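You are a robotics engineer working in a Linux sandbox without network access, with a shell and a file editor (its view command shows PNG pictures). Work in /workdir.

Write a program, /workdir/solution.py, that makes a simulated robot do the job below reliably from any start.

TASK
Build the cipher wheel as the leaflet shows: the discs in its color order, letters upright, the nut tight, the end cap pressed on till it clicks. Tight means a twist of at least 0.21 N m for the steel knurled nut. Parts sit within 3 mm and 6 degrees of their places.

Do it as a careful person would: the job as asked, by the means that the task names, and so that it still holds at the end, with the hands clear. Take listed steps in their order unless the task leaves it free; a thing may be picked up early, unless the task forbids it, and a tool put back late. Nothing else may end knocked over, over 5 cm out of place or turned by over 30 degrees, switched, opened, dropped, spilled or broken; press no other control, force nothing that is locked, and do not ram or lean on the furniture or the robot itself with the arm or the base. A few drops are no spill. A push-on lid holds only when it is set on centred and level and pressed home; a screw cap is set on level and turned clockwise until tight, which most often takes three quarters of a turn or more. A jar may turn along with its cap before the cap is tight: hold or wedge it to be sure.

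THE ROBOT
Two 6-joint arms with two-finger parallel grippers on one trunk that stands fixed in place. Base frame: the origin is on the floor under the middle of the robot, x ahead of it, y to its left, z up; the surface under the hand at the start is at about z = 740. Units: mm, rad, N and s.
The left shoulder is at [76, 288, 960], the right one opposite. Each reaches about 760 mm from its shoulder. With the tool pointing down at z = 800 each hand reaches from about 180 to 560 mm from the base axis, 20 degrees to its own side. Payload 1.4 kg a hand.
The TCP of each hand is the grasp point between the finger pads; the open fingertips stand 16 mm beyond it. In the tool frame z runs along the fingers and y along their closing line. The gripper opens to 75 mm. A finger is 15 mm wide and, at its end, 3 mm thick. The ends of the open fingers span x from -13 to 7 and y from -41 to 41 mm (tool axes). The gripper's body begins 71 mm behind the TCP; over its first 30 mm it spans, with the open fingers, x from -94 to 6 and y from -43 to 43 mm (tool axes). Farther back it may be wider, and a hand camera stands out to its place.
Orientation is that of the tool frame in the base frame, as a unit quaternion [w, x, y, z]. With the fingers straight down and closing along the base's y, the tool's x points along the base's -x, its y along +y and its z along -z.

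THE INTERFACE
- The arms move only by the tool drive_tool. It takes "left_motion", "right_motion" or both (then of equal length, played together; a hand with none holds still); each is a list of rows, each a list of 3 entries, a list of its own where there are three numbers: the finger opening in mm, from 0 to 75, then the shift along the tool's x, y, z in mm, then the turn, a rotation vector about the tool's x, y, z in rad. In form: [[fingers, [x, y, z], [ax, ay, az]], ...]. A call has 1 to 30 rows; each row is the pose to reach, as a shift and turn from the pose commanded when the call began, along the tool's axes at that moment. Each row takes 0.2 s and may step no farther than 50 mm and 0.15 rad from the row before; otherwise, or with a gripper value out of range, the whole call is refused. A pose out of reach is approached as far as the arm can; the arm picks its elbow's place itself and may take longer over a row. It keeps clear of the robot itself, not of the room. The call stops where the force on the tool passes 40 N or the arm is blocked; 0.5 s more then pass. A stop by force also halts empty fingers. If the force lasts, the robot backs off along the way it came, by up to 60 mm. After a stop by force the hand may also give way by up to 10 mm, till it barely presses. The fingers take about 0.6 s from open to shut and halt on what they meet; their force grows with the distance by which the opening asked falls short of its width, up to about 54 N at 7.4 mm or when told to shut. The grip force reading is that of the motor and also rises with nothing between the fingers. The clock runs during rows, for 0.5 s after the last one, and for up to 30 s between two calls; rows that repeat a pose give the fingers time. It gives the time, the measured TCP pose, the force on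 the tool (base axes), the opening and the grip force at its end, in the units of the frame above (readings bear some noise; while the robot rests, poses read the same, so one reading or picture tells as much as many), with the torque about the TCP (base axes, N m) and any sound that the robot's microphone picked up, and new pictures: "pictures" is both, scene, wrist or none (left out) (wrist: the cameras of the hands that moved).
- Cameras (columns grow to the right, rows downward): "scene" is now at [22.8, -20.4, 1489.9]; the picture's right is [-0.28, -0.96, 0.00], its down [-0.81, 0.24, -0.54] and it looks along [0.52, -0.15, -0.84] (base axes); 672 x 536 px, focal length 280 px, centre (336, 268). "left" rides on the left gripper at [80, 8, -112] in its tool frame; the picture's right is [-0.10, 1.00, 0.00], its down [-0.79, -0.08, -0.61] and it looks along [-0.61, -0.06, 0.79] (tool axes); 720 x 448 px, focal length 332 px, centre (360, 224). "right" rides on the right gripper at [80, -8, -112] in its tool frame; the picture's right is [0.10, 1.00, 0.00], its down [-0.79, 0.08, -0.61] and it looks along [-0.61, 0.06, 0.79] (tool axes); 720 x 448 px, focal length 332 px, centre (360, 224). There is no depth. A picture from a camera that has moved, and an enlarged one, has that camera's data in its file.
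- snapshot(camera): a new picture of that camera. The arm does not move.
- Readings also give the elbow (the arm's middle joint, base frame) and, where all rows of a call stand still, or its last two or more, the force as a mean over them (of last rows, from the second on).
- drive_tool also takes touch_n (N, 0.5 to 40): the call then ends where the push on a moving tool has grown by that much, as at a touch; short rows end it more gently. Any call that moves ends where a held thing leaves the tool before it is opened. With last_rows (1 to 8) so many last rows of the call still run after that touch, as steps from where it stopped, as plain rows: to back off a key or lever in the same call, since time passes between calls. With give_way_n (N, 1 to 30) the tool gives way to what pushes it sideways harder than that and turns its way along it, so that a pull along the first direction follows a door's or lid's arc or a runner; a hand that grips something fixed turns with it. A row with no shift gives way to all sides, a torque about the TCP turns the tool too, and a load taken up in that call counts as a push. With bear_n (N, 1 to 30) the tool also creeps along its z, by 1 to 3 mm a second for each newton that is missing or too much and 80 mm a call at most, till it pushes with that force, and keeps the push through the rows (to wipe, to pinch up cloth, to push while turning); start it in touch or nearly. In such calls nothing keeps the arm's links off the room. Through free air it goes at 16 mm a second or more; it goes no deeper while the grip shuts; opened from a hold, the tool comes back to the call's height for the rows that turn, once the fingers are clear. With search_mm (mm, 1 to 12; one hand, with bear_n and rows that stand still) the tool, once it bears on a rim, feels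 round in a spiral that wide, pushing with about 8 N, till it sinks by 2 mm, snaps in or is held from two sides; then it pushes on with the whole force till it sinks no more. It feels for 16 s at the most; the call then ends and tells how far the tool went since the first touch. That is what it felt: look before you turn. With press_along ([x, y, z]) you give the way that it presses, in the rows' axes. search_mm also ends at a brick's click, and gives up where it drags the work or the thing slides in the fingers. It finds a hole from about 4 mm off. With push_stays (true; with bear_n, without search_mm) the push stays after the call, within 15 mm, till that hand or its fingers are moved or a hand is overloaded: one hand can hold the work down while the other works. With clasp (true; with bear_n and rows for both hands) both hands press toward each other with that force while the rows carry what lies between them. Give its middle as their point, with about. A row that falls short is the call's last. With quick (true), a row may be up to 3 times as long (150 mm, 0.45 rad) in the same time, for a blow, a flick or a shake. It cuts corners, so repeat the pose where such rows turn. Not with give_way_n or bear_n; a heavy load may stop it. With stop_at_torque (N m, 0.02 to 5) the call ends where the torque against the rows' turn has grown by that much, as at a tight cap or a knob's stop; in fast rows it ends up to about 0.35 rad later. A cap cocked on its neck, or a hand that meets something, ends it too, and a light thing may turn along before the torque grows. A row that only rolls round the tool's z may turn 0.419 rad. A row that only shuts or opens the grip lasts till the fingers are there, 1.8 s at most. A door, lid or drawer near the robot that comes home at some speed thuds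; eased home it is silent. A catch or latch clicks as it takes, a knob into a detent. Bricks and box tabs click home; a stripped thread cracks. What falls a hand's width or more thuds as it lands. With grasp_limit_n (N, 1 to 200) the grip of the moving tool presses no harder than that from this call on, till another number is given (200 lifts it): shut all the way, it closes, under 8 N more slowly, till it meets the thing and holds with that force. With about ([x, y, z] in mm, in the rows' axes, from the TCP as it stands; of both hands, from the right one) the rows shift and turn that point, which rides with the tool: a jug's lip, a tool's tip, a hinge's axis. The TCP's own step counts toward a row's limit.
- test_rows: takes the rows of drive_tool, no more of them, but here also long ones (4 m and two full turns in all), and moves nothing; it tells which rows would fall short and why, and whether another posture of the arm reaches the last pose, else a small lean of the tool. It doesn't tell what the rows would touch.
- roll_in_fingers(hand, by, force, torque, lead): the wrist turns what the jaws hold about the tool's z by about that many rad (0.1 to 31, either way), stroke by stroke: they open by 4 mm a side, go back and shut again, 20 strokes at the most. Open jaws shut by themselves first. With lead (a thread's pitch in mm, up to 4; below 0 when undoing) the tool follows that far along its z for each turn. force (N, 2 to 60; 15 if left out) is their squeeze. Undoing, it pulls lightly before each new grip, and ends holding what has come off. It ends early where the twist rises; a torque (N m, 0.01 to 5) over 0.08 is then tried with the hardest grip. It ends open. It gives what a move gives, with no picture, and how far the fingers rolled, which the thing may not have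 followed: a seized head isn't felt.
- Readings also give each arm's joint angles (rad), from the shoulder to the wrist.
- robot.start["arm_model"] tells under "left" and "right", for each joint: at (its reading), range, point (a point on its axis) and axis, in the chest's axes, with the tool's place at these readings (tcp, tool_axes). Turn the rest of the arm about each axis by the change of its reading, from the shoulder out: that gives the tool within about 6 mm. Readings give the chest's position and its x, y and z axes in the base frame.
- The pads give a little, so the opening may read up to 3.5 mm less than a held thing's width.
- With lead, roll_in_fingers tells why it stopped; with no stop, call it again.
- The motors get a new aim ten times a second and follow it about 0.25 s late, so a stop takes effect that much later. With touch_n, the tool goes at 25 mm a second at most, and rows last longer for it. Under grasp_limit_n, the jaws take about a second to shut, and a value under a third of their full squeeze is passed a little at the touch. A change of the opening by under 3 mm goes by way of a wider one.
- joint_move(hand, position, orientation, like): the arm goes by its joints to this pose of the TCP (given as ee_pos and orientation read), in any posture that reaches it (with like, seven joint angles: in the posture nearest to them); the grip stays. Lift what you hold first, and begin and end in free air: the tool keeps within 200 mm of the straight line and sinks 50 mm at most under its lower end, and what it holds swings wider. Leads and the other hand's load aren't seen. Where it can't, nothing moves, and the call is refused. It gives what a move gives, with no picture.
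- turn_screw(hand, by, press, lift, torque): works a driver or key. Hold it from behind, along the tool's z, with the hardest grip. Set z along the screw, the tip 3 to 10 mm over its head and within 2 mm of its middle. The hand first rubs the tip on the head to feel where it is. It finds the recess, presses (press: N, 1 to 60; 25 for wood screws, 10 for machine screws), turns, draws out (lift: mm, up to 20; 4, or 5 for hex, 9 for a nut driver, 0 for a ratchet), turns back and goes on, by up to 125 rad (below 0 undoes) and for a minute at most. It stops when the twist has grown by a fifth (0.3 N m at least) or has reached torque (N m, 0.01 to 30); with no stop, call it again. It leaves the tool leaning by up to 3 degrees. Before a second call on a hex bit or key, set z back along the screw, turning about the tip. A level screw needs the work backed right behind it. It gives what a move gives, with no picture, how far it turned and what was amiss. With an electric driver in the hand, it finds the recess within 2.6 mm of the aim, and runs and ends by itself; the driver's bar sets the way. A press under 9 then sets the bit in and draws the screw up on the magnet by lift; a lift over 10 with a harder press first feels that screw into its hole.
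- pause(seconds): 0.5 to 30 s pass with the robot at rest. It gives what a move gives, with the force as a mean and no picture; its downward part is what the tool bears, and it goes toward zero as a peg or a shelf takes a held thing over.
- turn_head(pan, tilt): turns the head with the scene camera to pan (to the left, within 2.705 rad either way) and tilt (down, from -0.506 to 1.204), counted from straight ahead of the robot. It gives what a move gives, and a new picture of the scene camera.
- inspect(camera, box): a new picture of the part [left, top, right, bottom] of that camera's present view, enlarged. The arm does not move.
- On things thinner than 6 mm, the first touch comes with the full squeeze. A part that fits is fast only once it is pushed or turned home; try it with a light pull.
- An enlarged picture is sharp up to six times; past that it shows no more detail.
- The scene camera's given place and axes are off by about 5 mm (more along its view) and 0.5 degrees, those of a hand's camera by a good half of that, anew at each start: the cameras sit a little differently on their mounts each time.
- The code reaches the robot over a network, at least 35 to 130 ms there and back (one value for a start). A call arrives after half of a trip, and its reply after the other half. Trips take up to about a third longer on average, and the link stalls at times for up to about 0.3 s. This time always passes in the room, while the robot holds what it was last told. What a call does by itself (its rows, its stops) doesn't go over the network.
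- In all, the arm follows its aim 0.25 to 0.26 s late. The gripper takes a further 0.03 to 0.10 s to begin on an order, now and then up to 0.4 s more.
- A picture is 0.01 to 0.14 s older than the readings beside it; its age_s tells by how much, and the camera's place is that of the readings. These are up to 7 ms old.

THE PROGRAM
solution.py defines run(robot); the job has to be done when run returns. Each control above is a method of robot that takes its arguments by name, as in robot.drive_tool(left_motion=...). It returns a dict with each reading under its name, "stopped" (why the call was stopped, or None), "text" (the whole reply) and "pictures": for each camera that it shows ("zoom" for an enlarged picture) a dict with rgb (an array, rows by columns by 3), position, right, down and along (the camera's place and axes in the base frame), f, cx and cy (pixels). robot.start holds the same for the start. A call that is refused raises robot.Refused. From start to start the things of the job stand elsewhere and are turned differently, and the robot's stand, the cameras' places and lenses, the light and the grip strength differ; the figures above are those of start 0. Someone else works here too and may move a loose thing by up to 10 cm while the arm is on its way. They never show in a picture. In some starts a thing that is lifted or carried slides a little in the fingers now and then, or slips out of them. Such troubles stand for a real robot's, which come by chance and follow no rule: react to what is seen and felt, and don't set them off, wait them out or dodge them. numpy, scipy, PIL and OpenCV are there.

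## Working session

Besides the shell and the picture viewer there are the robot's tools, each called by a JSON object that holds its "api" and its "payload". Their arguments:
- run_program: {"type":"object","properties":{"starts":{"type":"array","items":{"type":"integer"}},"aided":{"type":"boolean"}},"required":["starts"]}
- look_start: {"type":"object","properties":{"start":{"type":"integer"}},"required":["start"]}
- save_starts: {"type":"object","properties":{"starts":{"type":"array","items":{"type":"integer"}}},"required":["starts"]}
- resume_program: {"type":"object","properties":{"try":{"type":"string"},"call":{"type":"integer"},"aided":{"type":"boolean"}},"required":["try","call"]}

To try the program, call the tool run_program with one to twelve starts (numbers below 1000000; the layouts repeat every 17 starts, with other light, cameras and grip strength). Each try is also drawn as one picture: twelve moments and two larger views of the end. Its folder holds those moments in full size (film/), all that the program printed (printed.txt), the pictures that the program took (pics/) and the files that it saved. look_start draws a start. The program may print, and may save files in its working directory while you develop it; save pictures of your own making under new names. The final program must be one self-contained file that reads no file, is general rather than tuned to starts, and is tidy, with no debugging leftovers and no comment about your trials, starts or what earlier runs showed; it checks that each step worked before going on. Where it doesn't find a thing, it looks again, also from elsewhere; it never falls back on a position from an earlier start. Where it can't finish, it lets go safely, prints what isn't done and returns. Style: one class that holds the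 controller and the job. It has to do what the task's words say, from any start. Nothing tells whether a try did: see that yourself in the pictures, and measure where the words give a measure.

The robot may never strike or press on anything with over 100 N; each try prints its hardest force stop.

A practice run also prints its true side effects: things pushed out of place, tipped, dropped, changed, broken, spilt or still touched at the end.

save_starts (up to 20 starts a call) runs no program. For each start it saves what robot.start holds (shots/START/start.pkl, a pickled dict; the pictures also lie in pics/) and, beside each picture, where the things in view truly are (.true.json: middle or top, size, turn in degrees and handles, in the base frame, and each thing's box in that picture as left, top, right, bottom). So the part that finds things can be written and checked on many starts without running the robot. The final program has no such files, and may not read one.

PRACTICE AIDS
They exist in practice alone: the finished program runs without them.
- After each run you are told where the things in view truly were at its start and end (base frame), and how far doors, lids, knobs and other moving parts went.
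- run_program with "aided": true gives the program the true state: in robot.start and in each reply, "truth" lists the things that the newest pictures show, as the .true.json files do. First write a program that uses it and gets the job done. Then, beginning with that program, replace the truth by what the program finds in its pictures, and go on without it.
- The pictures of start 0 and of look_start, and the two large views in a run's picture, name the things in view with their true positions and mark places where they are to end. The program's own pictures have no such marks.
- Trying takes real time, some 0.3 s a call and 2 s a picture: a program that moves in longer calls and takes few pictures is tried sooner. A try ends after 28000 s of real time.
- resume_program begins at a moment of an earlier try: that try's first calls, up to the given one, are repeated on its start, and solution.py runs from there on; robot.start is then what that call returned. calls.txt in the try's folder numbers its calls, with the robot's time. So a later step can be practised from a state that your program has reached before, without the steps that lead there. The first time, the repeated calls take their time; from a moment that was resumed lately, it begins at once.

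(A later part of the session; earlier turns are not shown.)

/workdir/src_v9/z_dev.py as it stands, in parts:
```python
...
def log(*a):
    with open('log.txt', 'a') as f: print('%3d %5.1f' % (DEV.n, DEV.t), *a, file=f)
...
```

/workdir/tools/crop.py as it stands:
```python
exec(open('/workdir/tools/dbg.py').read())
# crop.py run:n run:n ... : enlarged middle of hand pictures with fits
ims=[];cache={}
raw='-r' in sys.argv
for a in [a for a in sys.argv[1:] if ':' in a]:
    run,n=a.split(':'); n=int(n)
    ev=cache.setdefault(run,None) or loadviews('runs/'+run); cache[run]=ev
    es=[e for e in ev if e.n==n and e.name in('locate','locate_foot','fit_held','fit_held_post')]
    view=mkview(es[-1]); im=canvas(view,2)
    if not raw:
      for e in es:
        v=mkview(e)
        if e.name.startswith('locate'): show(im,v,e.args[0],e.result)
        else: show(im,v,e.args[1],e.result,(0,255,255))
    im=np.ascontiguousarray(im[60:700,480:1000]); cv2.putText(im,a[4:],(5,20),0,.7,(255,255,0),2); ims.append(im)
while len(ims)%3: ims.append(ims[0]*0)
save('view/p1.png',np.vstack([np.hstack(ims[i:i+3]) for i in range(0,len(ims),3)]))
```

View /workdir/view/p1.png

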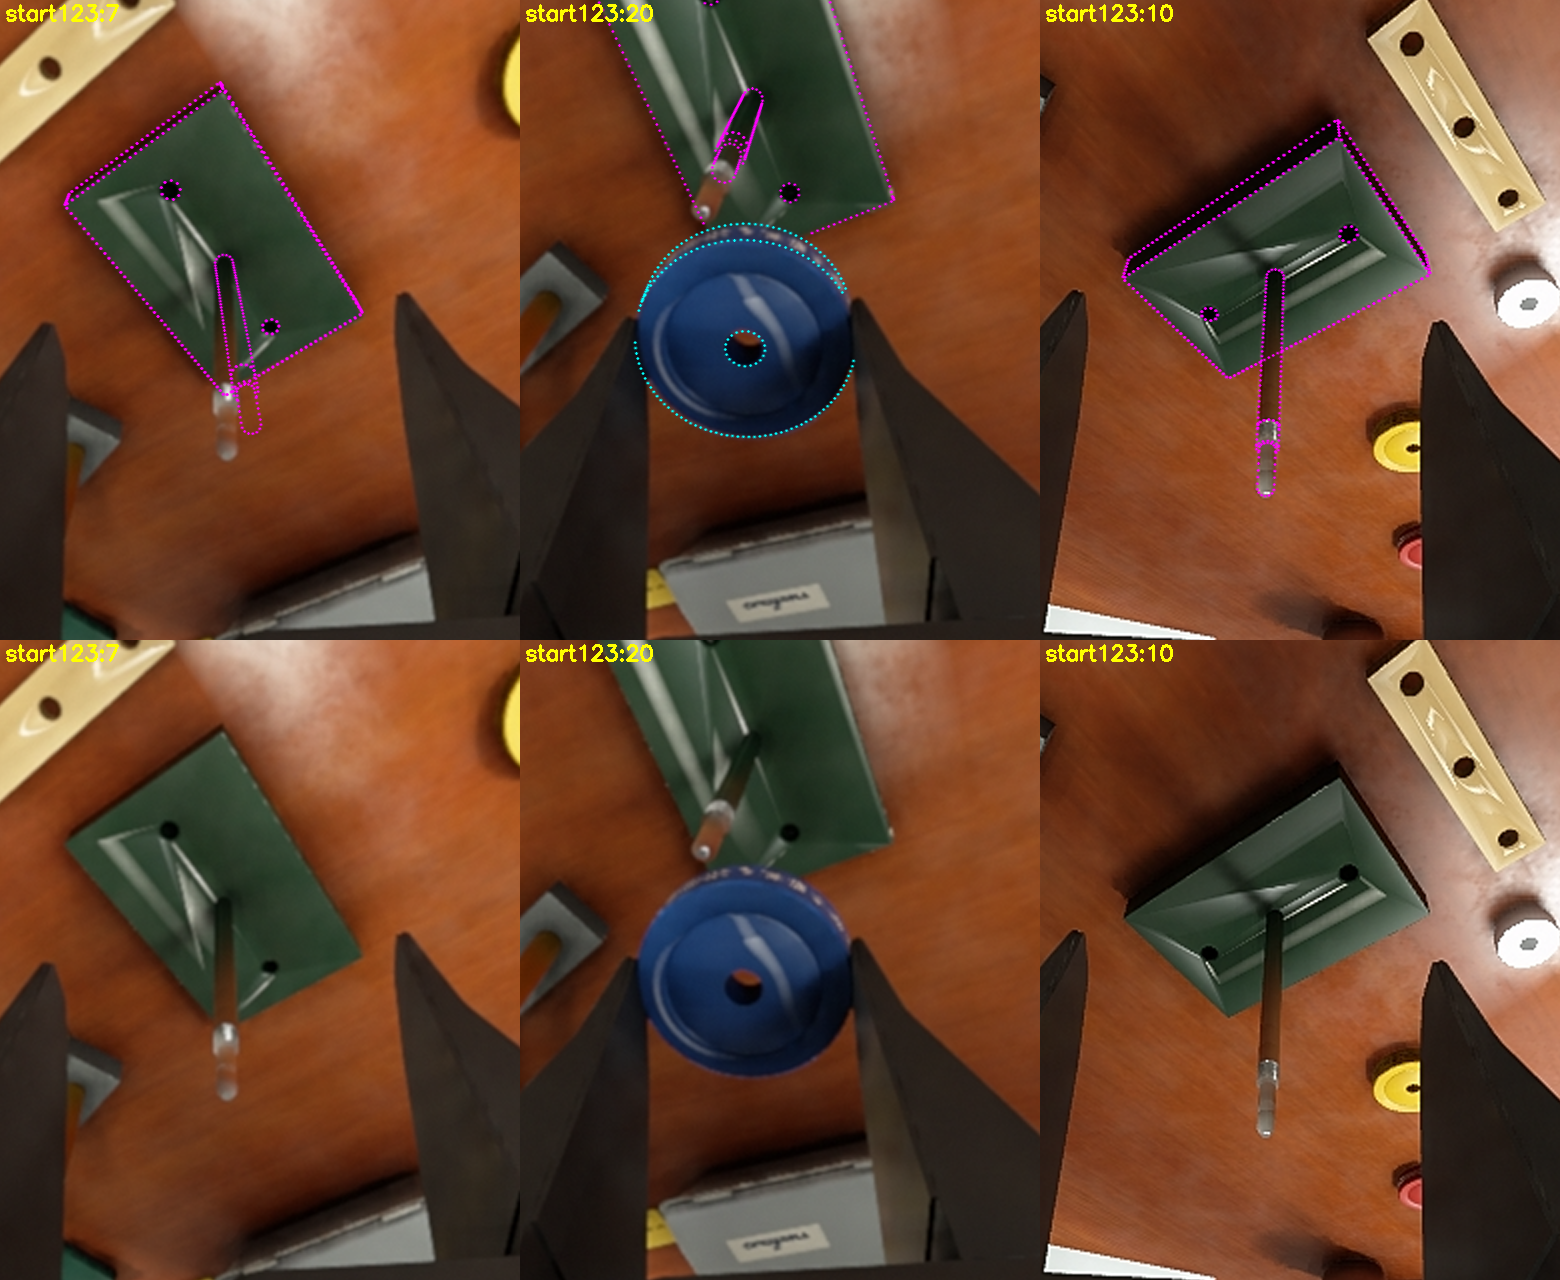

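```bash
cd /workdir; cat tools/replay.py | head -50; sed -n 1,40p tools/dbg.py; cat tools/ed.py
```

```text
"""replay(dir, upto, hook): runs the present program on the logged replies until call upto; returns the builder."""
exec(open('/workdir/tools/dbg.py').read())
class Done(BaseException): pass
class Replay:
    Refused=KeyError
    def __init__(s,d,upto):
        s.log=load(d);s.upto=upto;s.n=0;s.files=sorted(f for f in glob.glob(d+'/pics/*.png') if not f.split('/')[-1].startswith('000'))
        s.start=dict(s.log[0][2],pictures={});s.asked=None
    def pic(s):
        f=s.files.pop(0);j=json.load(open(f[:-3]+'json'));j['rgb']=cv2.imread(f)[...,::-1].copy();return {f.split('_')[-1][:-4]:j}
    def __getattr__(s,name):
        def call(**kw):
            s.n+=1;s.asked=(name,kw)
            if s.n>s.upto: raise Done
            n,nm,r,k=s.log[s.n];assert nm==name,(n,nm,name)
            return dict(r,pictures=s.pic() if name in('turn_head','inspect','snapshot') or k.get('pictures')=='wrist' else {})
        return call
def replay(d,upto,hook=None):
    b=CipherWheelBuilder(Replay(d,upto))
    if 3000<=int(d.split('start')[-1])<4000: b.discs=[];b.update_models()
    if hook: hook(b)
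    try: b.build()
    except Done: pass
    return b
import sys,pickle,glob,json,time,numpy as np,cv2,math
np.set_printoptions(precision=2,suppress=True,linewidth=170)
for f in sorted(glob.glob('/workdir/src/[a-y]_*.py')): exec(compile(open(f).read(),f,'exec'))
def load(d):
    out=[]
    with open(d+'/log.pkl','rb') as f:
        while True:
            try: out.append(pickle.load(f))
            except EOFError: return out
def canvas(view,scale=2):
    im=(view.rgb*255).astype(np.uint8)
    return cv2.resize(im,None,fx=scale,fy=scale,interpolation=cv2.INTER_CUBIC)
def dots(img,view,P,col=(255,0,255),r=12):
    scale=img.shape[0]/view.rgb.shape[0]
    for u in (project(view,P)+.5)*scale-.5:
        if abs(u).max()<1e4: cv2.circle(img,(int(u[0]*16),int(u[1]*16)),r,col,-1,cv2.LINE_AA,4)
def show(img,view,solids,place,col=(255,0,255)):
    dots(img,view,to_world(place,visible_edges(view,solids,place,3)[0]),col)
def save(f,img): cv2.imwrite(f,img[...,::-1])
def qm(q): return Rotation.from_quat([q[1],q[2],q[3],q[0]]).as_matrix()
def unplain(x):
    if isinstance(x,tuple) and len(x)==2 and x[0]=='Solid': return Solid(*x[1])
    if isinstance(x,list): return [unplain(v) for v in x]
    return x
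def loadviews(d):
    out=[]
    with open(d+'/views.pkl','rb') as f:
        while True:
            try: n,name,v,a,r,truth=pickle.load(f)
            except EOFError: return out
            out.append(SimpleNamespace(n=n,name=name,v=v,args=unplain(a),result=r,truth=truth,dir=d))
def mkview(e):
    v=e.v; rgb=cv2.imread(e.dir+'/views/'+v['file'])[...,::-1]
    view=make_view(dict(rgb=rgb,right=v['axes'][:,0],down=v['axes'][:,1],along=v['axes'][:,2],position=v['origin'],f=v['focal'],cx=v['centre'][0]+.5,cy=v['centre'][1]+.5))
    view.clear=np.unpackbits(v['clear'])[:view.clear.size].reshape(view.clear.shape).copy()
    view.screens=[(unplain(a),b) for a,b in v.get('screens',[])]
    return view
A,B,C,D,E,Z=['/workdir/src/'+f for f in ('a_head.py','b_vision.py','c_find.py','d_plan.py','e_job.py','z_dev.py')]
def sub(f,a,b):
    s=open(f).read(); assert s.count(a)==1,(f,s.count(a),a); open(f,'w').write(s.replace(a,b))
def between(f,a,b,new):
    s=open(f).read(); i=s.index(a); j=s.index(b,i+1); open(f,'w').write(s[:i]+new+s[j:])
```

```bash
cd /workdir; awk '$1>=124 && $1<=176' runs/034_start148/log.txt | grep -v 'search_table\|locate ' | sed -e 's/  */ /g' | cut -c1-150 | head -110
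```

```text
124 257.7 drive l 13 [424.2 20.6 916.3] gap 46.3 F [0.1, 0.4, 0.1] M [-0.02, -0.02, 0.0] 
124 257.7 fit_held m 0.69 q 0.72 d [ 0.1 -0. -0.1] rot [ 0.1 0.1 -0.1] 0.1s
124 257.7 locate_foot m 0.53 e 0.70 q 0.79 d [-0.1 0.4 1.7] yaw 0.3 lean [-0.1 -0.1] 0.5s
124 257.7 OVER est [ 9.9 -9.2 158.4] true [ 10. -10. 158.] tilt 1 ERR [-0.1 0.8 0.4]
124 257.7 - line_up left teal disc
125 259.6 drive l 4 [413.9 29.9 902.4] gap 46.3 F [2.3, -1.8, 1.0] M [-0.01, -0.02, -0.03] 
125 259.6 fit_held m 0.73 q 0.78 d [ 0.1 -0. -0.2] rot [ 0.1 -0.1 -0.1] 0.1s
125 259.6 locate_foot m 0.61 e 0.76 q 0.80 d [ 0.9 0.3 -0.4] yaw -0.1 lean [-0. 0.] 0.1s
125 259.6 OVER est [ -1.3 -0.1 145. ] true [ 0. -1. 144.] tilt 1 ERR [-1.3 0.9 1. ]
126 260.8 drive l 2 [415. 30. 903.] gap 46.3 F [-0.1, 1.4, -0.6] M [-0.01, 0.04, -0.02] 
126 260.8 fit_held m 0.72 q 0.79 d [ 0.1 0. -0.2] rot [ 0.1 -0. -0.1] 0.1s
126 260.8 locate_foot m 0.59 e 0.75 q 0.81 d [ 0.2 0.9 -0.1] yaw 0.1 lean [ 0.1 -0.1] 0.1s
126 260.8 OVER est [ -0.5 -0.8 145.7] true [ 0. -1. 145.] tilt 1 ERR [-0.5 0.2 0.7]
126 260.8 - lower_in left teal disc
127 264.5 drive l 13 {'touch_n': 5} [414.9 31.1 847.8] gap 46.3 F [-1.2, 0.4, 0.2] M [-0.01, -0.02, 0.02] TOUCH row 13 
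127 264.5 - release left
128 265.4 drive l 1 [415.6 30.3 847.5] gap 63.0 F [-0.1, -0.2, -0.3] M [0.02, -0.03, 0.03] 
129 267.0 drive l 5 [415.7 29.9 909.4] gap 63.0 F [0.2, -0.7, 0.1] M [0.01, -0.01, -0.01] 
129 267.0 - confirm_seated teal disc left
129 267.0 locate_foot m 0.65 e 0.76 q 0.82 d [-0.6 -0.8 1. ] yaw -0.3 lean [0.1 0.1] 0.4s
129 267.0 showing 0.74 0.0s
129 267.0 == add first post
129 267.0 - require foot
129 267.0 - has_landed_well first post
129 267.0 - fetch first post
129 267.0 - require post holder
129 267.0 plan left cost 19.1 tilt 40 take yaw -70
129 267.0 plan right cost 3.4 tilt 15 take yaw 30
129 267.0 plan right cost 3.4 tilt 15 take yaw 30
130 271.8 drive l 16 [156. 436.9 951.5] gap 63.0 F [0.4, 1.0, 0.6] M [-0.02, 0.01, -0.02] 
131 276.4 drive r 18 [ 392.7 -108.2 935.6] gap 30.0 F [0.9, 0.8, 0.2] M [-0.02, 0.0, -0.02] 
132 277.5 drive r 3 [ 393. -120.4 893.2] gap 30.0 F [0.9, 0.7, 0.5] M [-0.01, -0.05, -0.01] 
132 277.5 - grasp right first post
133 278.5 drive r 1 [ 393.6 -121.6 877.4] gap 30.0 F [-0.5, -1.0, 0.0] M [-0.05, -0.01, 0.04] 
134 280.5 drive r 7 {'touch_n': 4} [ 394.5 -122.8 845.4] gap 30.0 F [-2.7, -0.6, -0.2] M [-0.04, -0.03, -0.02] 
135 281.8 drive r 2 [ 394.6 -121.5 845.7] gap 12.9 F [-0.8, 1.0, -0.3] M [-0.01, 0.02, -0.03] 
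136 283.2 drive r 4 [ 394.4 -122.6 872.3] gap 12.9 F [-0.4, -0.4, -0.9] M [-0.03, -0.02, 0.0] 
136 283.2 fit_held_post q 0.51 d [-0.7 0.1 0.7] rot [-0.2 -0.1 0. ] 0.0s
136 283.2 put yaw (-12, 4.9)
136 283.2 - peek right first post
137 287.1 drive r 13 [448.3 -0.8 877.4] gap 0.0 F [2.5, 1.5, -0.5] M [-0.01, 0.01, 0.02] stopped in row 13 (right hand): the held thing left the tool;
137 287.1 !! peek the first post has slipped out of the fingers
137 287.1 == back_off
138 288.1 drive r 1 [448.8 -1.2 877.3] gap 7.9 F [1.3, 1.5, 0.3] M [0.0, 0.01, 0.01] 
139 289.3 drive r 3 [450. -1. 903.3] gap 7.9 F [-2.0, -0.9, -0.7] M [-0.01, -0.04, 0.0] 
139 289.3 == survey
140 293.1 drive r 15 [ 156. -440.5 951.7] gap 7.9 F [-0.1, 0.9, -1.0] M [-0.03, 0.03, 0.0] 
143 294.1 == add first post
143 294.1 - require foot
143 294.1 - has_landed_well first post
143 294.1 - confirm_seated first post
143 294.1 - look_at
144 302.1 drive l 19 [358.5 95.3 975.6] gap 74.9 F [-0.7, 0.6, -1.2] M [-0.02, 0.01, 0.02] 
144 302.1 locate_foot m 0.50 e 0.66 q 0.74 d [0.3 1.8 0.1] yaw -0.2 lean [ 0.1 -0.2] 0.6s
144 302.1 showing 0.18 0.0s
144 302.1 - look_at
145 304.7 drive l 7 [281.9 70.2 974.4] gap 74.9 F [0.1, 0.7, -0.4] M [0.0, 0.02, -0.01] 
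145 304.7 locate_foot m 0.44 e 0.65 q 0.84 d [12.9 6.6 -0. ] yaw 1.2 lean [-1.5 0.1] 0.5s
145 304.7 showing -0.10 0.0s
145 304.7 - fetch first post
145 304.7 - require first post
145 304.7 plan left cost 21.6 tilt 40 take yaw 4
146 308.5 drive l 12 [513.7 -63.8 798.2] gap 30.0 F [-0.5, -1.6, 0.1] M [0.01, 0.03, 0.01] 
146 308.5 showing 0.15 0.0s
146 308.5 showing 0.12 0.0s
146 308.5 showing 0.15 0.0s
146 308.5 showing 0.16 0.0s
146 308.5 showing 0.15 0.0s
146 308.5 showing 0.16 0.0s
146 308.5 showing 0.21 0.0s
146 308.5 showing 0.20 0.0s
146 308.5 showing 0.22 0.0s
146 308.5 showing 0.18 0.0s
146 308.5 showing 0.19 0.0s
146 308.5 showing 0.22 0.0s
146 308.5 showing 0.26 0.0s
146 308.5 showing 0.29 0.0s
146 308.5 showing 0.30 0.0s
146 308.5 showing 0.31 0.0s
146 308.5 showing 0.15 0.0s
146 308.5 showing 0.24 0.0s
146 308.5 showing 0.32 0.0s
146 308.5 showing 0.37 0.0s
146 308.5 showing 0.36 0.0s
146 308.5 showing 0.38 0.0s
146 308.5 showing 0.43 0.0s
146 308.5 showing 0.51 0.0s
146 308.5 showing 0.50 0.0s
146 308.5 showing 0.35 0.0s
146 308.5 showing 0.41 0.0s
146 308.5 showing 0.45 0.0s
146 308.5 showing 0.48 0.0s
146 308.5 showing 0.50 0.0s
146 308.5 showing 0.47 0.0s
146 308.5 showing 0.48 0.0s
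146 308.5 showing 0.41 0.0s
146 308.5 showing 0.37 0.0s
146 308.5 showing 0.40 0.0s
146 308.5 showing 0.46 0.0s
146 308.5 showing 0.46 0.0s
146 308.5 showing 0.45 0.0s
146 308.5 showing 0.41 0.0s
146 308.5 showing 0.35 0.0s
146 308.5 showing 0.31 0.0s
146 308.5 showing 0.28 0.0s
146 308.5 showing 0.26 0.0s
146 308.5 showing 0.23 0.0s
146 308.5 showing 0.25 0.0s
146 308.5 showing 0.26 0.0s
146 308.5 showing 0.26 0.0s
```

```bash
cd /workdir; cat > tools/rng.sh <<'E'
#!/bin/bash
# rng.sh run first last [width]
awk -v a=$2 -v b=$3 '$1>=a && $1<=b' /workdir/runs/$1/log.txt | grep -v "search_table\|showing${5:+\|$5}" | sed -e 's/  */ /g; s/ M \[[^]]*\]//' | cut -c1-${4:-150}
E
chmod +x tools/rng.sh; tools/rng.sh 034_start148 146 228 135 | head -150
```

```text
146 308.5 drive l 12 [513.7 -63.8 798.2] gap 30.0 F [-0.5, -1.6, 0.1] 
146 308.5 locate_fallen_post m 0.52 from [550.4 -77.1 746.9] to [564.2 -89.4 739.7] axis [-99.5 -9.5 -1.4] true [([531.0, -77.0, 765.0]
146 308.5 plan right cost 139.4 tilt 40 take yaw 5
147 315.0 drive l 18 [186. 403.3 955.2] gap 30.0 F [0.3, -0.5, 0.2] 
148 315.9 drive l 2 [158.6 442.1 946.2] gap 30.0 F [0.1, -1.0, -0.2] 
149 321.7 drive r 18 [ 476.7 -101.3 817.2] gap 29.8 F [-2.4, -2.1, 0.3] 
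150 322.8 drive r 3 [523.5 -94.2 791.2] gap 29.8 F [-2.2, 0.1, 0.1] 
150 322.8 locate_fallen_post m 0.53 from [564.2 -89.4 739.7] to [547. -71.9 748.4] axis [-98.1 -18.8 4.9] true [([531.0, -77.0, 765.0],
150 322.8 plan right cost 21.1 tilt 40 take yaw 11
151 327.0 drive r 5 [506.2 -82.8 804.8] gap 29.8 F [-0.1, -0.3, -1.1] 
151 327.0 locate_fallen_post m 0.55 from [547. -71.9 748.4] to [566.1 -70. 766.2] axis [-98.2 -18.2 5.4] true [([531.0, -77.0, 765.0], 
151 327.0 plan right cost 75.2 tilt 40 take yaw 11
152 330.8 drive r 5 [523.8 -79.6 821.7] gap 29.8 F [-0.7, -0.9, 0.0] 
152 330.8 locate_fallen_post m 0.57 from [566.1 -70. 766.2] to [566.9 -69.5 766.9] axis [-98.1 -18.5 5.9] true [([531.0, -77.0, 765.0],
152 330.8 - grasp right first post
153 333.8 drive r 1 [525.2 -80.3 810. ] gap 29.8 F [-0.2, -0.3, 0.8] 
154 335.7 drive r 7 {'touch_n': 4} [525.1 -80.7 778.9] gap 29.8 F [-0.1, -0.2, -0.1] 
154 335.7 locate brass m 0.48 q 0.46 d [1.1 0.2 2.7] yaw 0.5 lean [-56.1 -11.1] 0.1s
155 337.0 drive r 2 [527.5 -80.7 780.7] gap 12.7 F [-1.3, -0.8, -0.4] 
156 338.4 drive r 4 [524.5 -82.1 805.8] gap 12.7 F [-0.1, 0.0, -1.8] 
156 338.4 - right_post right
156 338.4 - swivel right
157 345.4 drive r 18 [ 287.2 -113.3 866.3] gap 12.7 F [1.6, 1.1, -1.2] 
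158 347.0 drive r 5 [ 265. -124.6 858.3] gap 12.7 F [0.3, 0.1, -1.7] 
159 349.3 drive r 9 {'touch_n': 4} [ 263.7 -126.3 813.9] gap 12.7 F [-0.3, -0.8, -0.9] 
160 350.7 drive r 3 [ 263.8 -126.6 812.5] gap 13.6 F [-1.0, -2.0, 0.1] 
161 355.5 drive r 18 [ 265.4 -136.7 811.2] gap 13.6 F [-0.9, -0.3, -2.1] 
162 357.4 drive r 3 [ 264.8 -139.1 810.3] gap 13.6 F [0.1, 1.0, -0.3] 
163 358.2 drive r 1 [ 264.2 -138.7 810.7] gap 12.6 F [1.0, 0.7, -1.5] 
164 359.4 drive r 3 [ 265.5 -139. 834.6] gap 12.6 F [1.5, -0.2, -1.5] 
164 359.4 hangs at 14.950316100304423 tool tilt 15.453761600172715 [([266.0, -139.0, 817.0], 89, -173.0), ([390.0, -165.0, 799.0], 0, 8
165 363.2 drive r 14 [ 285.8 -136.4 902.6] gap 12.6 F [-0.7, -0.4, -1.4] 
165 363.2 find_swung_post ends 0.38 alpha -50.8 0.2s
165 363.2 fit_held_post q 0.27 d [-0.2 0.6 -0.4] rot [-0.2 -0.4 -0.3] 0.0s
165 363.2 - swivel right
166 367.2 drive r 15 [ 262.8 -122.2 854.9] gap 12.6 F [0.0, 0.3, 0.0] 
167 369.5 drive r 9 {'touch_n': 4} [ 261.5 -124.2 809.5] gap 12.6 F [-0.2, 0.0, 0.3] 
168 370.8 drive r 3 [ 262.2 -123.3 808.9] gap 13.4 F [0.4, 0.8, -2.3] 
169 375.5 drive r 18 [ 263.1 -134.2 808.3] gap 13.4 F [-0.2, 0.0, -0.6] 
170 378.4 drive r 5 [ 264. -137.3 807. ] gap 13.4 F [0.0, -1.6, -0.5] 
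171 379.2 drive r 1 [ 263.7 -137.3 806.9] gap 12.6 F [-0.4, 0.0, -1.8] 
172 380.4 drive r 3 [ 263.3 -138.3 831.4] gap 12.6 F [0.1, -0.1, -2.6] 
172 380.4 hangs at 12.24623929881677 tool tilt 14.971427148278304 [([264.0, -138.0, 814.0], 90, -173.0), ([390.0, -165.0, 799.0], 0, 80
173 384.1 drive r 13 [ 286.5 -136.2 902.7] gap 12.0 F [0.1, 0.0, -0.6] 
173 384.1 find_swung_post ends 0.38 alpha -51.0 0.2s
173 384.1 fit_held_post q 0.32 d [-1.6 0.8 -2.1] rot [-0.4 -1.8 -0.5] 0.0s
173 384.1 - swivel right
174 388.1 drive r 18 [ 308. -109.4 869.9] gap 0.0 F [-0.8, 1.0, -1.1] stopped in row 16 (right hand): the held thing left the tool; the
174 388.1 !! swivel the first post has slipped out of the fingers
174 388.1 == back_off
175 389.1 drive r 1 [ 308. -109.4 870.1] gap 8.0 F [-0.6, 0.9, -0.8] 
176 390.2 drive r 3 [ 307.7 -109.9 894.7] gap 8.0 F [0.5, -0.9, -1.1] 
176 390.2 == survey
177 394.7 drive r 18 [ 201.5 -387.5 975.3] gap 8.0 F [-0.2, 0.7, 0.8] 
178 396.9 drive r 8 [ 156.2 -439.3 950.9] gap 8.0 F [0.3, -0.4, -0.6] 
181 397.9 == add first post
181 397.9 - require foot
181 397.9 - has_landed_well first post
181 397.9 - fetch first post
181 397.9 - require first post
181 397.9 plan right cost 490.8 tilt -10 take yaw 87
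182 406.3 drive r 18 [ 281. -113.5 951.4] gap 29.9 F [0.4, 0.5, 0.7] 
183 409.3 drive r 12 [ 300.7 -223.6 801.1] gap 29.9 F [0.2, 1.4, 0.8] 
183 409.3 locate_fallen_post m 0.14 from [ 298.2 -187.4 746.8] to [ 304.6 -185.2 751.3] axis [ 2.5 -97.6 -21.8] true [([299.0, -187.0, 
183 409.3 locate_fallen_post m -0.00 from [ 229.4 -216.3 792.8] to [ 230. -216. 793.] axis [ -1.6 0.3 100. ] true [([299.0, -187.0, 749
183 409.3 locate_fallen_post m 0.02 from [ 226.4 -248.5 792.6] to [ 226.5 -247.3 800.5] axis [-7.7 8.7 99.3] true [([299.0, -187.0, 749
183 409.3 !! sight the first post is not where it was seen
183 409.3 == back_off
184 413.9 drive r 1 [ 300.5 -223.9 801.1] gap 38.1 F [-0.4, 1.8, -0.2] 
185 415.1 drive r 3 [ 299.4 -223.8 826. ] gap 38.1 F [0.8, 1.2, -1.0] 
185 415.1 == survey
186 420.2 drive r 18 [ 232.2 -327.7 975.3] gap 38.1 F [1.8, -0.4, -0.2] 
187 422.9 drive r 11 [ 158.2 -441. 953.2] gap 38.1 F [-0.1, -0.3, 0.5] 
190 424.0 == add first post
190 424.0 - require foot
190 424.0 - has_landed_well first post
190 424.0 - fetch first post
190 424.0 - require first post
190 424.0 plan right cost 499.1 tilt -5 take yaw 85
191 432.2 drive r 18 [ 238.3 -144.4 926.7] gap 30.0 F [-0.7, -0.2, -0.5] 
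192 434.8 drive r 10 [ 298.3 -228.4 799.5] gap 30.0 F [-0.2, 1.7, 0.5] 
192 434.8 locate_fallen_post m 0.07 from [ 296.9 -189.3 746.8] to [ 302.8 -186.8 750.8] axis [ -1.1 -100. -0.4] true [([298.0, -187.0, 
192 434.8 locate_fallen_post m 0.04 from [ 226.5 -286.6 792.5] to [ 226.1 -280.3 792.3] axis [ 0.7 -13.7 99.1] true [([298.0, -187.0, 7
192 434.8 locate_fallen_post m 0.01 from [ 223.7 -241.1 792.4] to [ 224.1 -241.5 792.4] axis [ 0.8 -0.2 100. ] true [([298.0, -187.0, 7
192 434.8 locate_fallen_post m 0.45 from [ 311.8 -210.1 746.9] to [ 314.6 -209.9 751.2] axis [ 65.4 72.2 -22.6] true [([298.0, -187.0, 
192 434.8 locate_fallen_post m 0.30 from [ 323.7 -201.6 746.8] to [ 318.9 -205.7 751.1] axis [ 65.9 72.3 -20.8] true [([298.0, -187.0, 
192 434.8 locate_fallen_post m 0.22 from [ 329.6 -193.4 746.8] to [ 322.9 -198.2 743.2] axis [71.6 69.5 -6.7] true [([298.0, -187.0, 74
192 434.8 locate_fallen_post m 0.33 from [ 299.1 -208.5 746.8] to [ 305. -214.7 743.1] axis [78.9 61.4 0. ] true [([298.0, -187.0, 749.
192 434.8 locate_fallen_post m 0.17 from [ 336.8 -202. 746.8] to [ 330.6 -195.4 750.8] axis [75.1 66. 0.6] true [([298.0, -187.0, 749.0
192 434.8 locate_fallen_post m 0.17 from [ 344. -188.8 746.9] to [ 340.6 -181.7 743. ] axis [69.4 72. 0.9] true [([298.0, -187.0, 749.0
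192 434.8 plan right cost 655.1 tilt -20 take yaw 48
193 447.7 drive r 11 [ 292.4 -235.4 816.5] gap 30.0 F [0.1, -0.7, -0.4] 
193 447.7 locate_fallen_post m 0.16 from [ 314.6 -209.9 751.2] to [ 320.9 -191.7 767.7] axis [-77.7 -55.8 29.2] true [([298.0, -187.0, 
193 447.7 !! sight the first post is not where it was seen
193 447.7 == back_off
194 449.9 drive r 1 [ 292.4 -236.1 816. ] gap 38.0 F [0.8, 1.3, -0.7] 
195 451.1 drive r 3 [ 294.5 -235.7 839.8] gap 38.0 F [-0.4, -0.3, -1.6] 
195 451.1 == survey
196 455.9 drive r 18 [ 198.7 -379.9 983.4] gap 38.0 F [0.3, -0.5, -0.2] 
197 457.7 drive r 6 [ 158.2 -440.3 953.9] gap 38.0 F [-0.4, 0.2, 0.4] 
200 458.7 == add first post
200 458.7 - require foot
200 458.7 - has_landed_well first post
200 458.7 - fetch first post
200 458.7 - require first post
200 458.7 plan left cost 355.9 tilt 40 take yaw -97
201 467.1 drive l 18 [307.6 41.9 905.6] gap 30.0 F [-1.6, 0.9, -0.4] 
202 469.4 drive l 9 [ 289.6 -201.2 794.9] gap 30.0 F [-1.3, 2.8, 0.1] 
202 469.4 locate_fallen_post m 0.78 from [ 283.5 -187.4 746.8] to [ 283.2 -185.9 746. ] axis [-11.9 -98.6 -11.7] true [([285.0, -186.0,
202 469.4 - grasp left first post
203 471.6 drive l 2 [ 285.7 -202.9 777.8] gap 30.0 F [0.5, -0.2, 1.0] 
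204 474.0 drive l 7 {'touch_n': 4} [ 285.6 -203. 746.7] gap 30.0 F [-0.3, -0.6, 1.2] TOUCH row 7 
204 474.0 locate brass m 0.47 q 0.49 d [-1.3 -3.7 -4.9] yaw 1.1 lean [ -5.7 -56.9] 0.1s
205 475.2 drive l 2 [ 286.7 -205.5 746.3] gap 13.0 F [-1.0, 1.4, 1.5] 
206 476.6 drive l 4 [ 286.1 -203.7 768.9] gap 13.0 F [-0.6, -0.7, -1.2] 
206 476.6 - right_post left
206 476.6 - swivel left
207 481.5 drive l 16 [348.1 80.8 820.3] gap 0.0 F [-0.9, 1.0, 0.1] stopped in row 12 (left hand): the held thing left the tool; the com
207 481.5 !! swivel the first post has slipped out of the fingers
207 481.5 == back_off
208 482.4 drive l 1 [348.3 80.8 820.5] gap 7.9 F [-0.2, 0.4, -0.4] 
209 483.7 drive l 3 [348. 80.6 845.8] gap 7.9 F [0.2, -0.9, -1.3] 
209 483.7 == survey
210 488.1 drive l 18 [162.2 428.1 956.5] gap 7.9 F [-0.4, -0.1, 0.3] 
211 488.9 drive l 1 [157.3 436.7 951.6] gap 7.9 F [0.4, -1.1, -0.8] 
214 489.9 == add first post
214 489.9 - require foot
214 489.9 - has_landed_well first post
214 489.9 - fetch first post
214 489.9 - require first post
214 489.9 plan right cost 81.8 tilt -5 take yaw 110
215 497.9 drive r 18 [ 205.6 -169.1 1012. ] gap 30.2 F [-0.4, -1.2, 0.1] 
216 500.6 drive r 11 [351.9 -95.7 800. ] gap 30.2 F [0.1, -1.1, -0.2] 
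216 500.6 locate_fallen_post m 0.64 from [337.3 -57.5 746.9] to [337. -57.3 744.8] axis [ 32.7 -94.5 -1.5] true [([340.0, -58.0, 747.0]
216 500.6 - grasp right first post
217 502.9 drive r 1 [352.2 -95.3 786. ] gap 30.2 F [-0.3, -0.7, 0.6] 
218 505.1 drive r 7 {'touch_n': 4} [351.9 -95.5 756.8] gap 30.2 F [-0.9, -0.1, 1.4] TOUCH row 7 
218 505.1 locate brass m 0.64 q 0.79 d [-0.2 -1.1 1.9] yaw 0.3 lean [ 19. -54.] 0.1s
219 506.6 drive r 2 [352.2 -96. 758.2] gap 12.9 F [0.7, 0.6, 0.3] 
220 507.9 drive r 4 [350.8 -97.4 785. ] gap 12.9 F [-0.3, -0.8, -2.5] 
220 507.9 - right_post right
220 507.9 - swivel right
221 511.3 drive r 11 [318.6 -94.6 858.9] gap 12.9 F [-0.1, -1.4, -1.4] 
222 513.6 drive r 9 {'touch_n': 4} [318.7 -96. 825.3] gap 12.9 F [0.3, 0.7, -1.1] TOUCH row 9 
223 516.2 drive r 3 [319. -95.8 823.1] gap 13.7 F [0.5, 1.9, -3.3] 
224 520.3 drive r 18 [ 323.7 -102.6 824.3] gap 13.8 F [0.8, 1.8, -1.5] 
225 522.3 drive r 7 [ 326.6 -106.5 821.8] gap 13.7 F [-0.7, 0.5, -0.8] 
226 523.6 drive r 1 [ 326.2 -106.1 821.8] gap 12.8 F [-0.2, 0.2, -1.9] 
227 524.7 drive r 3 [ 325.9 -106.1 846. ] gap 12.8 F [0.3, 0.4, -2.2] 
227 524.7 hangs at -20.43585323871989 tool tilt 14.7339097441961 [([308.0, -81.0, 807.0], 138, -96.0), ([395.0, -172.0, 799.0], 11, 79.
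```

```bash
cd /workdir; cat src/d_plan.py
```

```text
# ---------------------------------------------------------------- planning

def axes_of(poses):
    return Rotation.from_euler("ZXY", poses[..., [3, 5, 4]] * [1, 1, -1]).as_matrix() * [-1, 1, -1]


def raised(poses, height):
    return poses + np.r_[0, 0, height, 0, 0, 0]


def shoulder_of(arm):
    return np.array([60, 300 * arm.side, 960]) + arm.shift


def radius_of(arm, points):
    return np.linalg.norm((points - shoulder_of(arm))[..., :2], axis=-1)


def bearing_of(arm, point):
    x, y, _ = point - shoulder_of(arm)
    return math.atan2(y, x)


def pose_of(arm, tool):
    yaw, side, tilt = Rotation.from_matrix(tool.axes * [-1, 1, -1]).as_euler("ZXY") * [1, 1, -1]
    bearing = bearing_of(arm, tool.origin)
    return np.r_[tool.origin, bearing + wrapped(yaw - bearing), tilt, side]


def reach_margin(arm, poses):
    """How far the poses are from the joints' limits and from the robot's body; below zero they are out of reach."""
    upper, fore, crank = 264.0, math.hypot(245, 60), math.atan2(60, 245)
    axes = arm.lean.T @ axes_of(poses)
    x, _, z = np.moveaxis(axes, -1, 0)
    wrist = poses[:, :3] - shoulder_of(arm) - 166.3 * z - 44 * x
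    radius, outward = np.hypot(wrist[:, 0], wrist[:, 1]), unit(wrist * [1, 1, 0])
    pitch = np.arctan2(-z[:, 2], (z * outward).sum(1))
    out, up = radius - 20 - 74 * np.cos(pitch), wrist[:, 2] + 74 * np.sin(pitch)
    span = np.hypot(out, up)
    shoulder = np.arctan2(out, up) - np.arccos(np.clip((upper ** 2 + span ** 2 - fore ** 2) / (2 * upper * span), -1, 1))
    elbow = math.pi + crank - np.arccos(np.clip((upper ** 2 + fore ** 2 - span ** 2) / (2 * upper * fore), -1, 1))
    under = -outward * np.sin(pitch)[:, None] - UP * np.cos(pitch)[:, None]
    roll = np.arctan2((np.cross(under, x) * z).sum(1), (under * x).sum(1))
    angles = np.minimum.reduce([1.536 - abs(pitch + math.pi / 2 - shoulder - elbow), 2.059 - abs(roll), 3.054 - elbow])
    hand = poses[:, None, :3] + HAND @ np.swapaxes(axes, 1, 2)
    stand = (hand - arm.shift - [STAND_FRONT, 0, STAND_TOP])[..., [0, 2]].max(2).min(1)
    column = np.maximum(((hand - shoulder_of(arm)) * outward[:, None]).sum(2) - 55, hand[..., 2] - 1030).min(1)
    near = np.minimum(radius_of(arm, poses[:, :3]) - 150, poses[:, 0] - arm.shift[0] - 135)
    return np.minimum.reduce([505 - span, 200 * angles, near, stand, column])


def clearance(poses, obstacles, opening, held=(), grip=None):
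    """For each pose, the least distance from the obstacle points to the hand and to the solids that it holds."""
    load = np.linalg.norm(grip.origin) + math.hypot(*held[0].size) if held else 0
    near = (obstacles > np.r_[poses[:, :2].min(0) - 230, poses[:, 2].min() - max(80, load + 30)]).all(1)
    near &= (obstacles[:, :2] < poses[:, :2].max(0) + 230).all(1)
    axes = np.float32(axes_of(poses))
    local = np.float32(obstacles[near]) @ axes - np.float32(poses[:, None, :3]) @ axes
    x, y, z = local[..., 0], abs(local[..., 1]), local[..., 2]
    close = np.nonzero((abs(x) < 140) & (y < max(95, load)) & (z < max(45, load + 30)))
    x, y, z = x[close], y[close], z[close]
    finger_front = np.minimum(0.67 * z - 18.5, 1.5 * z + 13)
    finger_side = opening / 2 + np.maximum(6.2 - 0.2 * z, 2.5 - 0.46 * z)
    distances = [
        box_distance(np.maximum(0.8 * (finger_front - x), x - 7), np.maximum(opening / 2 - y, y - finger_side),
                     abs(z + 25) - 41),
        box_distance(abs(x + 43) - 51, y - 45, abs(z + 163) - 97),
        box_distance(abs(x - 59) - 53, y - 32, abs(z + 122) - 28)]
    if held:
        local = np.float32(to_local(grip, local[close]))
        distances += [solid_distance(solid, local) for solid in held]
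    room = np.full(len(poses), 99, np.float32)
    np.minimum.at(room, close[0], np.minimum.reduce(distances))
    return room


def holding_poses(point, yaws, tilts, pad=PAD):
    """Tool poses, by tilt and yaw, with the pads on the upright through the point and the fingertips level with it."""
    angles = grid(tilts, yaws)
    poses = np.c_[np.zeros((len(angles), 3)), angles[:, ::-1], np.zeros(len(angles))]
    axes = axes_of(poses)
    poses[:, :3] = point - axes @ pad * [1, 1, 0] - (axes[:, 2] @ FINGERTIPS.T).min(1)[:, None] * UP
    return poses


def gripping_poses(part, place, yaws, tilts, offset):
    """Tool poses, by tilt and yaw, that hold the part at that place, ahead of its middle by the offset."""
    axis = place.axes[:, 2]
    points = to_world(place, np.outer(np.cos(np.subtract(yaws, yaw_of(place))), [offset, 0, 0]) + part.tip * UP)
    points += 6.5 * (1 - axis[2]) * (axis - UP)
    return holding_poses(np.tile(points, (len(tilts), 1)), yaws, tilts)


def holding_costs(arm, poses, rise, opening, obstacles, tilt_counts=True):
    """What speaks against coming down by rise to each pose: the arm's limits, the tilt and things close by."""
    margin = np.minimum(reach_margin(arm, poses), reach_margin(arm, raised(poses, rise)))
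    roll = wrapped(poses[:, 3] - bearing_of(arm, poses[:, :3].mean(0)))
    costs = 3 * shortfall(margin, 25) + 0.3 * roll ** 2
    costs += tilt_counts * (poses[:, 4] / np.where(poses[:, 4] < 0, 0.12, 0.35)) ** 2
    possible = margin > 3
    if possible.any():
        room = np.min([clearance(raised(poses[possible], z), obstacles, opening) for z in (0, rise / 2, rise)], axis=0)
        costs[possible] += 10 * shortfall(room, 12) + 20 * shortfall(room, 4)
    return np.where(possible, costs, np.inf)


def viewing_costs(poses, point):
    """What speaks against looking at the point from each pose: the robot's stand may be in the way."""
    margin = past_stand(poses[:, :3] + axes_of(poses) @ CAMERA, point)
    return np.where(margin > 4, 10 * shortfall(margin, 22), np.inf)


def stride(steps):
    """The length of steps between poses, with turns counted as the time that they take."""
    return np.maximum(np.linalg.norm(steps[..., :3], axis=-1), 320 * np.linalg.norm(steps[..., 3:], axis=-1))


def route_points(start, goal, scatter, random):
    """Poses to pass through: straight above the way, scattered about it, and backed out of both its ends."""
    shares = np.r_[np.repeat([0, 0.3, 0.7, 1], 4), random.random(100)][:, None]
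    vias = start + shares * (goal - start)
    vias[:, 2] = max(start[2], goal[2]) + np.r_[np.tile([0, 30, 70, 120], 4), 170 * random.random(100) ** 2 - 40]
    vias[:, 2] = np.maximum(vias[:, 2], min(start[2], goal[2]))
    vias[16:, [0, 1, 3]] += random.normal(size=(100, 3)) * [scatter, scatter, scatter / 400]
    return np.vstack([vias] + [end - np.r_[back * axes_of(end)[:, 2], 0, 0, 0] for end in (start, goal) for back in (50, 110)])


def plan_route(arm, start, goal, obstacles, random):
    """Up to two poses on the way from start to goal that keep the way short, within reach and clear of things."""
    held = arm.held.solids if arm.held else ()

    def cost_of(first, last):
        length = stride(last - first)
        poses = np.linspace(first, last, int(length / 14) + 2)
        room = clearance(poses, obstacles, arm.held.width if held else arm.opening, held, arm.grip)
        trouble = 30 * shortfall(room, 28) + 200 * shortfall(room, 6) + 100 * shortfall(reach_margin(arm, poses), 5)
        return length * (1 + trouble.mean())

    routes = [(cost_of(start, goal), [])]
    if routes[0][0] < 1.1 * stride(goal - start) + 10:
        return []
    for scatter in (60, 90, 120):
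        vias = route_points(start, goal, scatter, random)
        vias = vias[reach_margin(arm, vias) > 0]
        outward = np.array([cost_of(start, via) for via in vias])
        inward = np.array([cost_of(via, goal) for via in vias])
        routes += [(cost + 10, [via]) for cost, via in zip(outward + inward, vias)]
        for i, k in product(np.argsort(outward + stride(goal - vias))[:9], np.argsort(inward + stride(vias - start))[:9]):
            routes.append((outward[i] + cost_of(vias[i], vias[k]) + inward[k] + 20, [vias[i], vias[k]]))
        cost, best = min(routes, key=lambda route: route[0])
        if cost < 2 * stride(goal - start) + 600:
            break
    return best


def eased(corners, speed):
    """Poses one row apart through the corners, slow at both ends and at sharp bends."""
    poses, steps = [], np.diff(corners, axis=0)
    bends = (unit(steps[:-1, :3]) * unit(steps[1:, :3])).sum(1) < 0.85
    for corner, step, slow_in, slow_out in zip(corners, steps, np.r_[True, bends], np.r_[bends, True]):
        for count in range(1, 100):
            pace = np.ones(count)
            pace[0], pace[-1] = (0.5 if slow_in else 1), (0.4 if slow_out else 1)
            if pace.sum() * speed >= stride(step):
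                break
        poses += [corner + share * step for share in np.cumsum(pace) / pace.sum()]
    return np.array(poses)
```

```bash
cd /workdir; python3 tools/crop.py 034_start148:146 034_start148:152 034_start148:165 034_start148:183 034_start148:202 034_start148:216 2>&1 | tail -3; tools/rng.sh 034_start148 227 330 135 'locate_fallen\|drive' | head -60
```

```text
    view=mkview(es[-1]); im=canvas(view,2)
                ~~^^^^
IndexError: list index out of range
227 524.7 hangs at -20.43585323871989 tool tilt 14.7339097441961 [([308.0, -81.0, 807.0], 138, -96.0), ([395.0, -172.0, 799.0], 11, 79.
228 527.7 !! right_post the first post has slipped out of the fingers
228 527.7 == back_off
230 529.9 == survey
235 536.9 == add first post
235 536.9 - require foot
235 536.9 - has_landed_well first post
235 536.9 - fetch first post
235 536.9 - require first post
235 536.9 plan left cost 355.0 tilt -20 take yaw -4
236 545.1 plan left cost 181.1 tilt 5 take yaw -4
237 550.4 plan left cost 95.6 tilt 5 take yaw -2
238 553.8 - grasp left first post
240 558.8 locate brass m 0.58 q 0.80 d [-1.2 3.6 1.6] yaw -0.3 lean [-56.9 3.8] 0.1s
242 561.4 - right_post left
242 561.4 - swivel left
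249 576.7 hangs at -6.173674600680152 tool tilt 14.910823750852307 [([361.0, 249.0, 812.0], 152, 149.0), ([395.0, -172.0, 799.0], 11, 7
250 580.0 find_swung_post ends 0.47 alpha -31.7 0.2s
250 580.0 fit_held_post q 0.73 d [-1.3 0.4 -0. ] rot [ 0.1 -0.6 0.1] 0.0s
250 580.0 - swivel left
256 592.4 hangs at 13.193748034420128 tool tilt 15.108977195510295 [([366.0, 271.0, 820.0], 169, 113.0), ([395.0, -172.0, 799.0], 11, 7
257 594.6 find_swung_post ends 0.45 alpha -31.7 0.2s
257 594.6 fit_held_post q 0.72 d [-0.9 0.4 -1.1] rot [ 0.3 -0.9 0.2] 0.0s
257 594.6 - swivel left
263 607.6 hangs at 10.464807034967949 tool tilt 14.703588848610616 [([342.0, 256.0, 811.0], 151, 114.0), ([395.0, -172.0, 799.0], 11, 7
264 609.8 find_swung_post ends 0.21 alpha 37.2 0.2s
264 609.8 fit_held_post q 0.48 d [ 2. -0.8 -0.9] rot [ 0.5 1.9 -0.4] 0.0s
264 609.8 hangs at 39.05985299343856 tool tilt 24.799655564983716 [([343.0, 269.0, 861.0], 160, 73.0), ([395.0, -172.0, 799.0], 11, 79.
264 609.8 - lay_down left
266 618.1 - release left
268 620.7 - require first post
268 620.7 - look_at
269 622.5 plan left cost 100.4 tilt -15 take yaw -6
270 627.3 plan left cost 92.4 tilt -15 take yaw -7
271 629.9 - grasp left first post
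273 634.6 locate brass m 0.62 q 0.85 d [2.7 0.8 3. ] yaw -0.2 lean [-56.7 6.7] 0.1s
275 637.2 - right_post left
275 637.2 - swivel left
282 653.3 hangs at -28.014669047555365 tool tilt 14.43835492395755 [([362.0, 257.0, 802.0], 45, 167.0), ([395.0, -172.0, 799.0], 11, 79
283 656.7 find_swung_post ends 0.33 alpha -34.5 0.2s
283 656.7 fit_held_post q 0.70 d [0.7 0.1 0.8] rot [0. 0.7 0. ] 0.0s
283 656.7 - swivel left
289 669.4 hangs at 15.556008932869934 tool tilt 14.75712702448322 [([365.0, 240.0, 821.0], 17, 139.0), ([395.0, -172.0, 799.0], 11, 79.
290 672.0 find_swung_post ends 0.47 alpha -31.5 0.2s
290 672.0 fit_held_post q 0.51 d [-0.4 -0.5 -0.2] rot [-0.2 -0.6 -0.1] 0.0s
290 672.0 - swivel left
296 684.4 hangs at 15.261729223787386 tool tilt 15.410522814174438 [([344.0, 226.0, 815.0], 23, 128.0), ([395.0, -172.0, 799.0], 11, 79
297 686.6 find_swung_post ends 0.14 alpha 52.3 0.2s
297 686.6 fit_held_post q 0.50 d [-2.8 0.1 3.8] rot [ 0. -1.7 -0.1] 0.0s
297 686.6 hangs at 50.6389058152519 tool tilt 24.77673717793544 [([344.0, 240.0, 856.0], 14, 89.0), ([395.0, -172.0, 799.0], 11, 79.0)]
297 686.6 - lay_down left
299 694.9 - release left
301 697.4 - require first post
301 697.4 - look_at
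302 700.0 plan left cost 108.5 tilt -15 take yaw -13
303 705.8 - grasp left first post
305 709.8 locate brass m 0.49 q 0.84 d [-2.2 2.3 11.8] yaw -0.4 lean [-55.9 12.3] 0.1s
305 709.8 locate brass m 0.49 q 0.85 d [-0.3 0. -0.5] yaw -0.0 lean [-55.9 12.4] 0.0s
307 712.5 - right_post left
307 712.5 - swivel left
```

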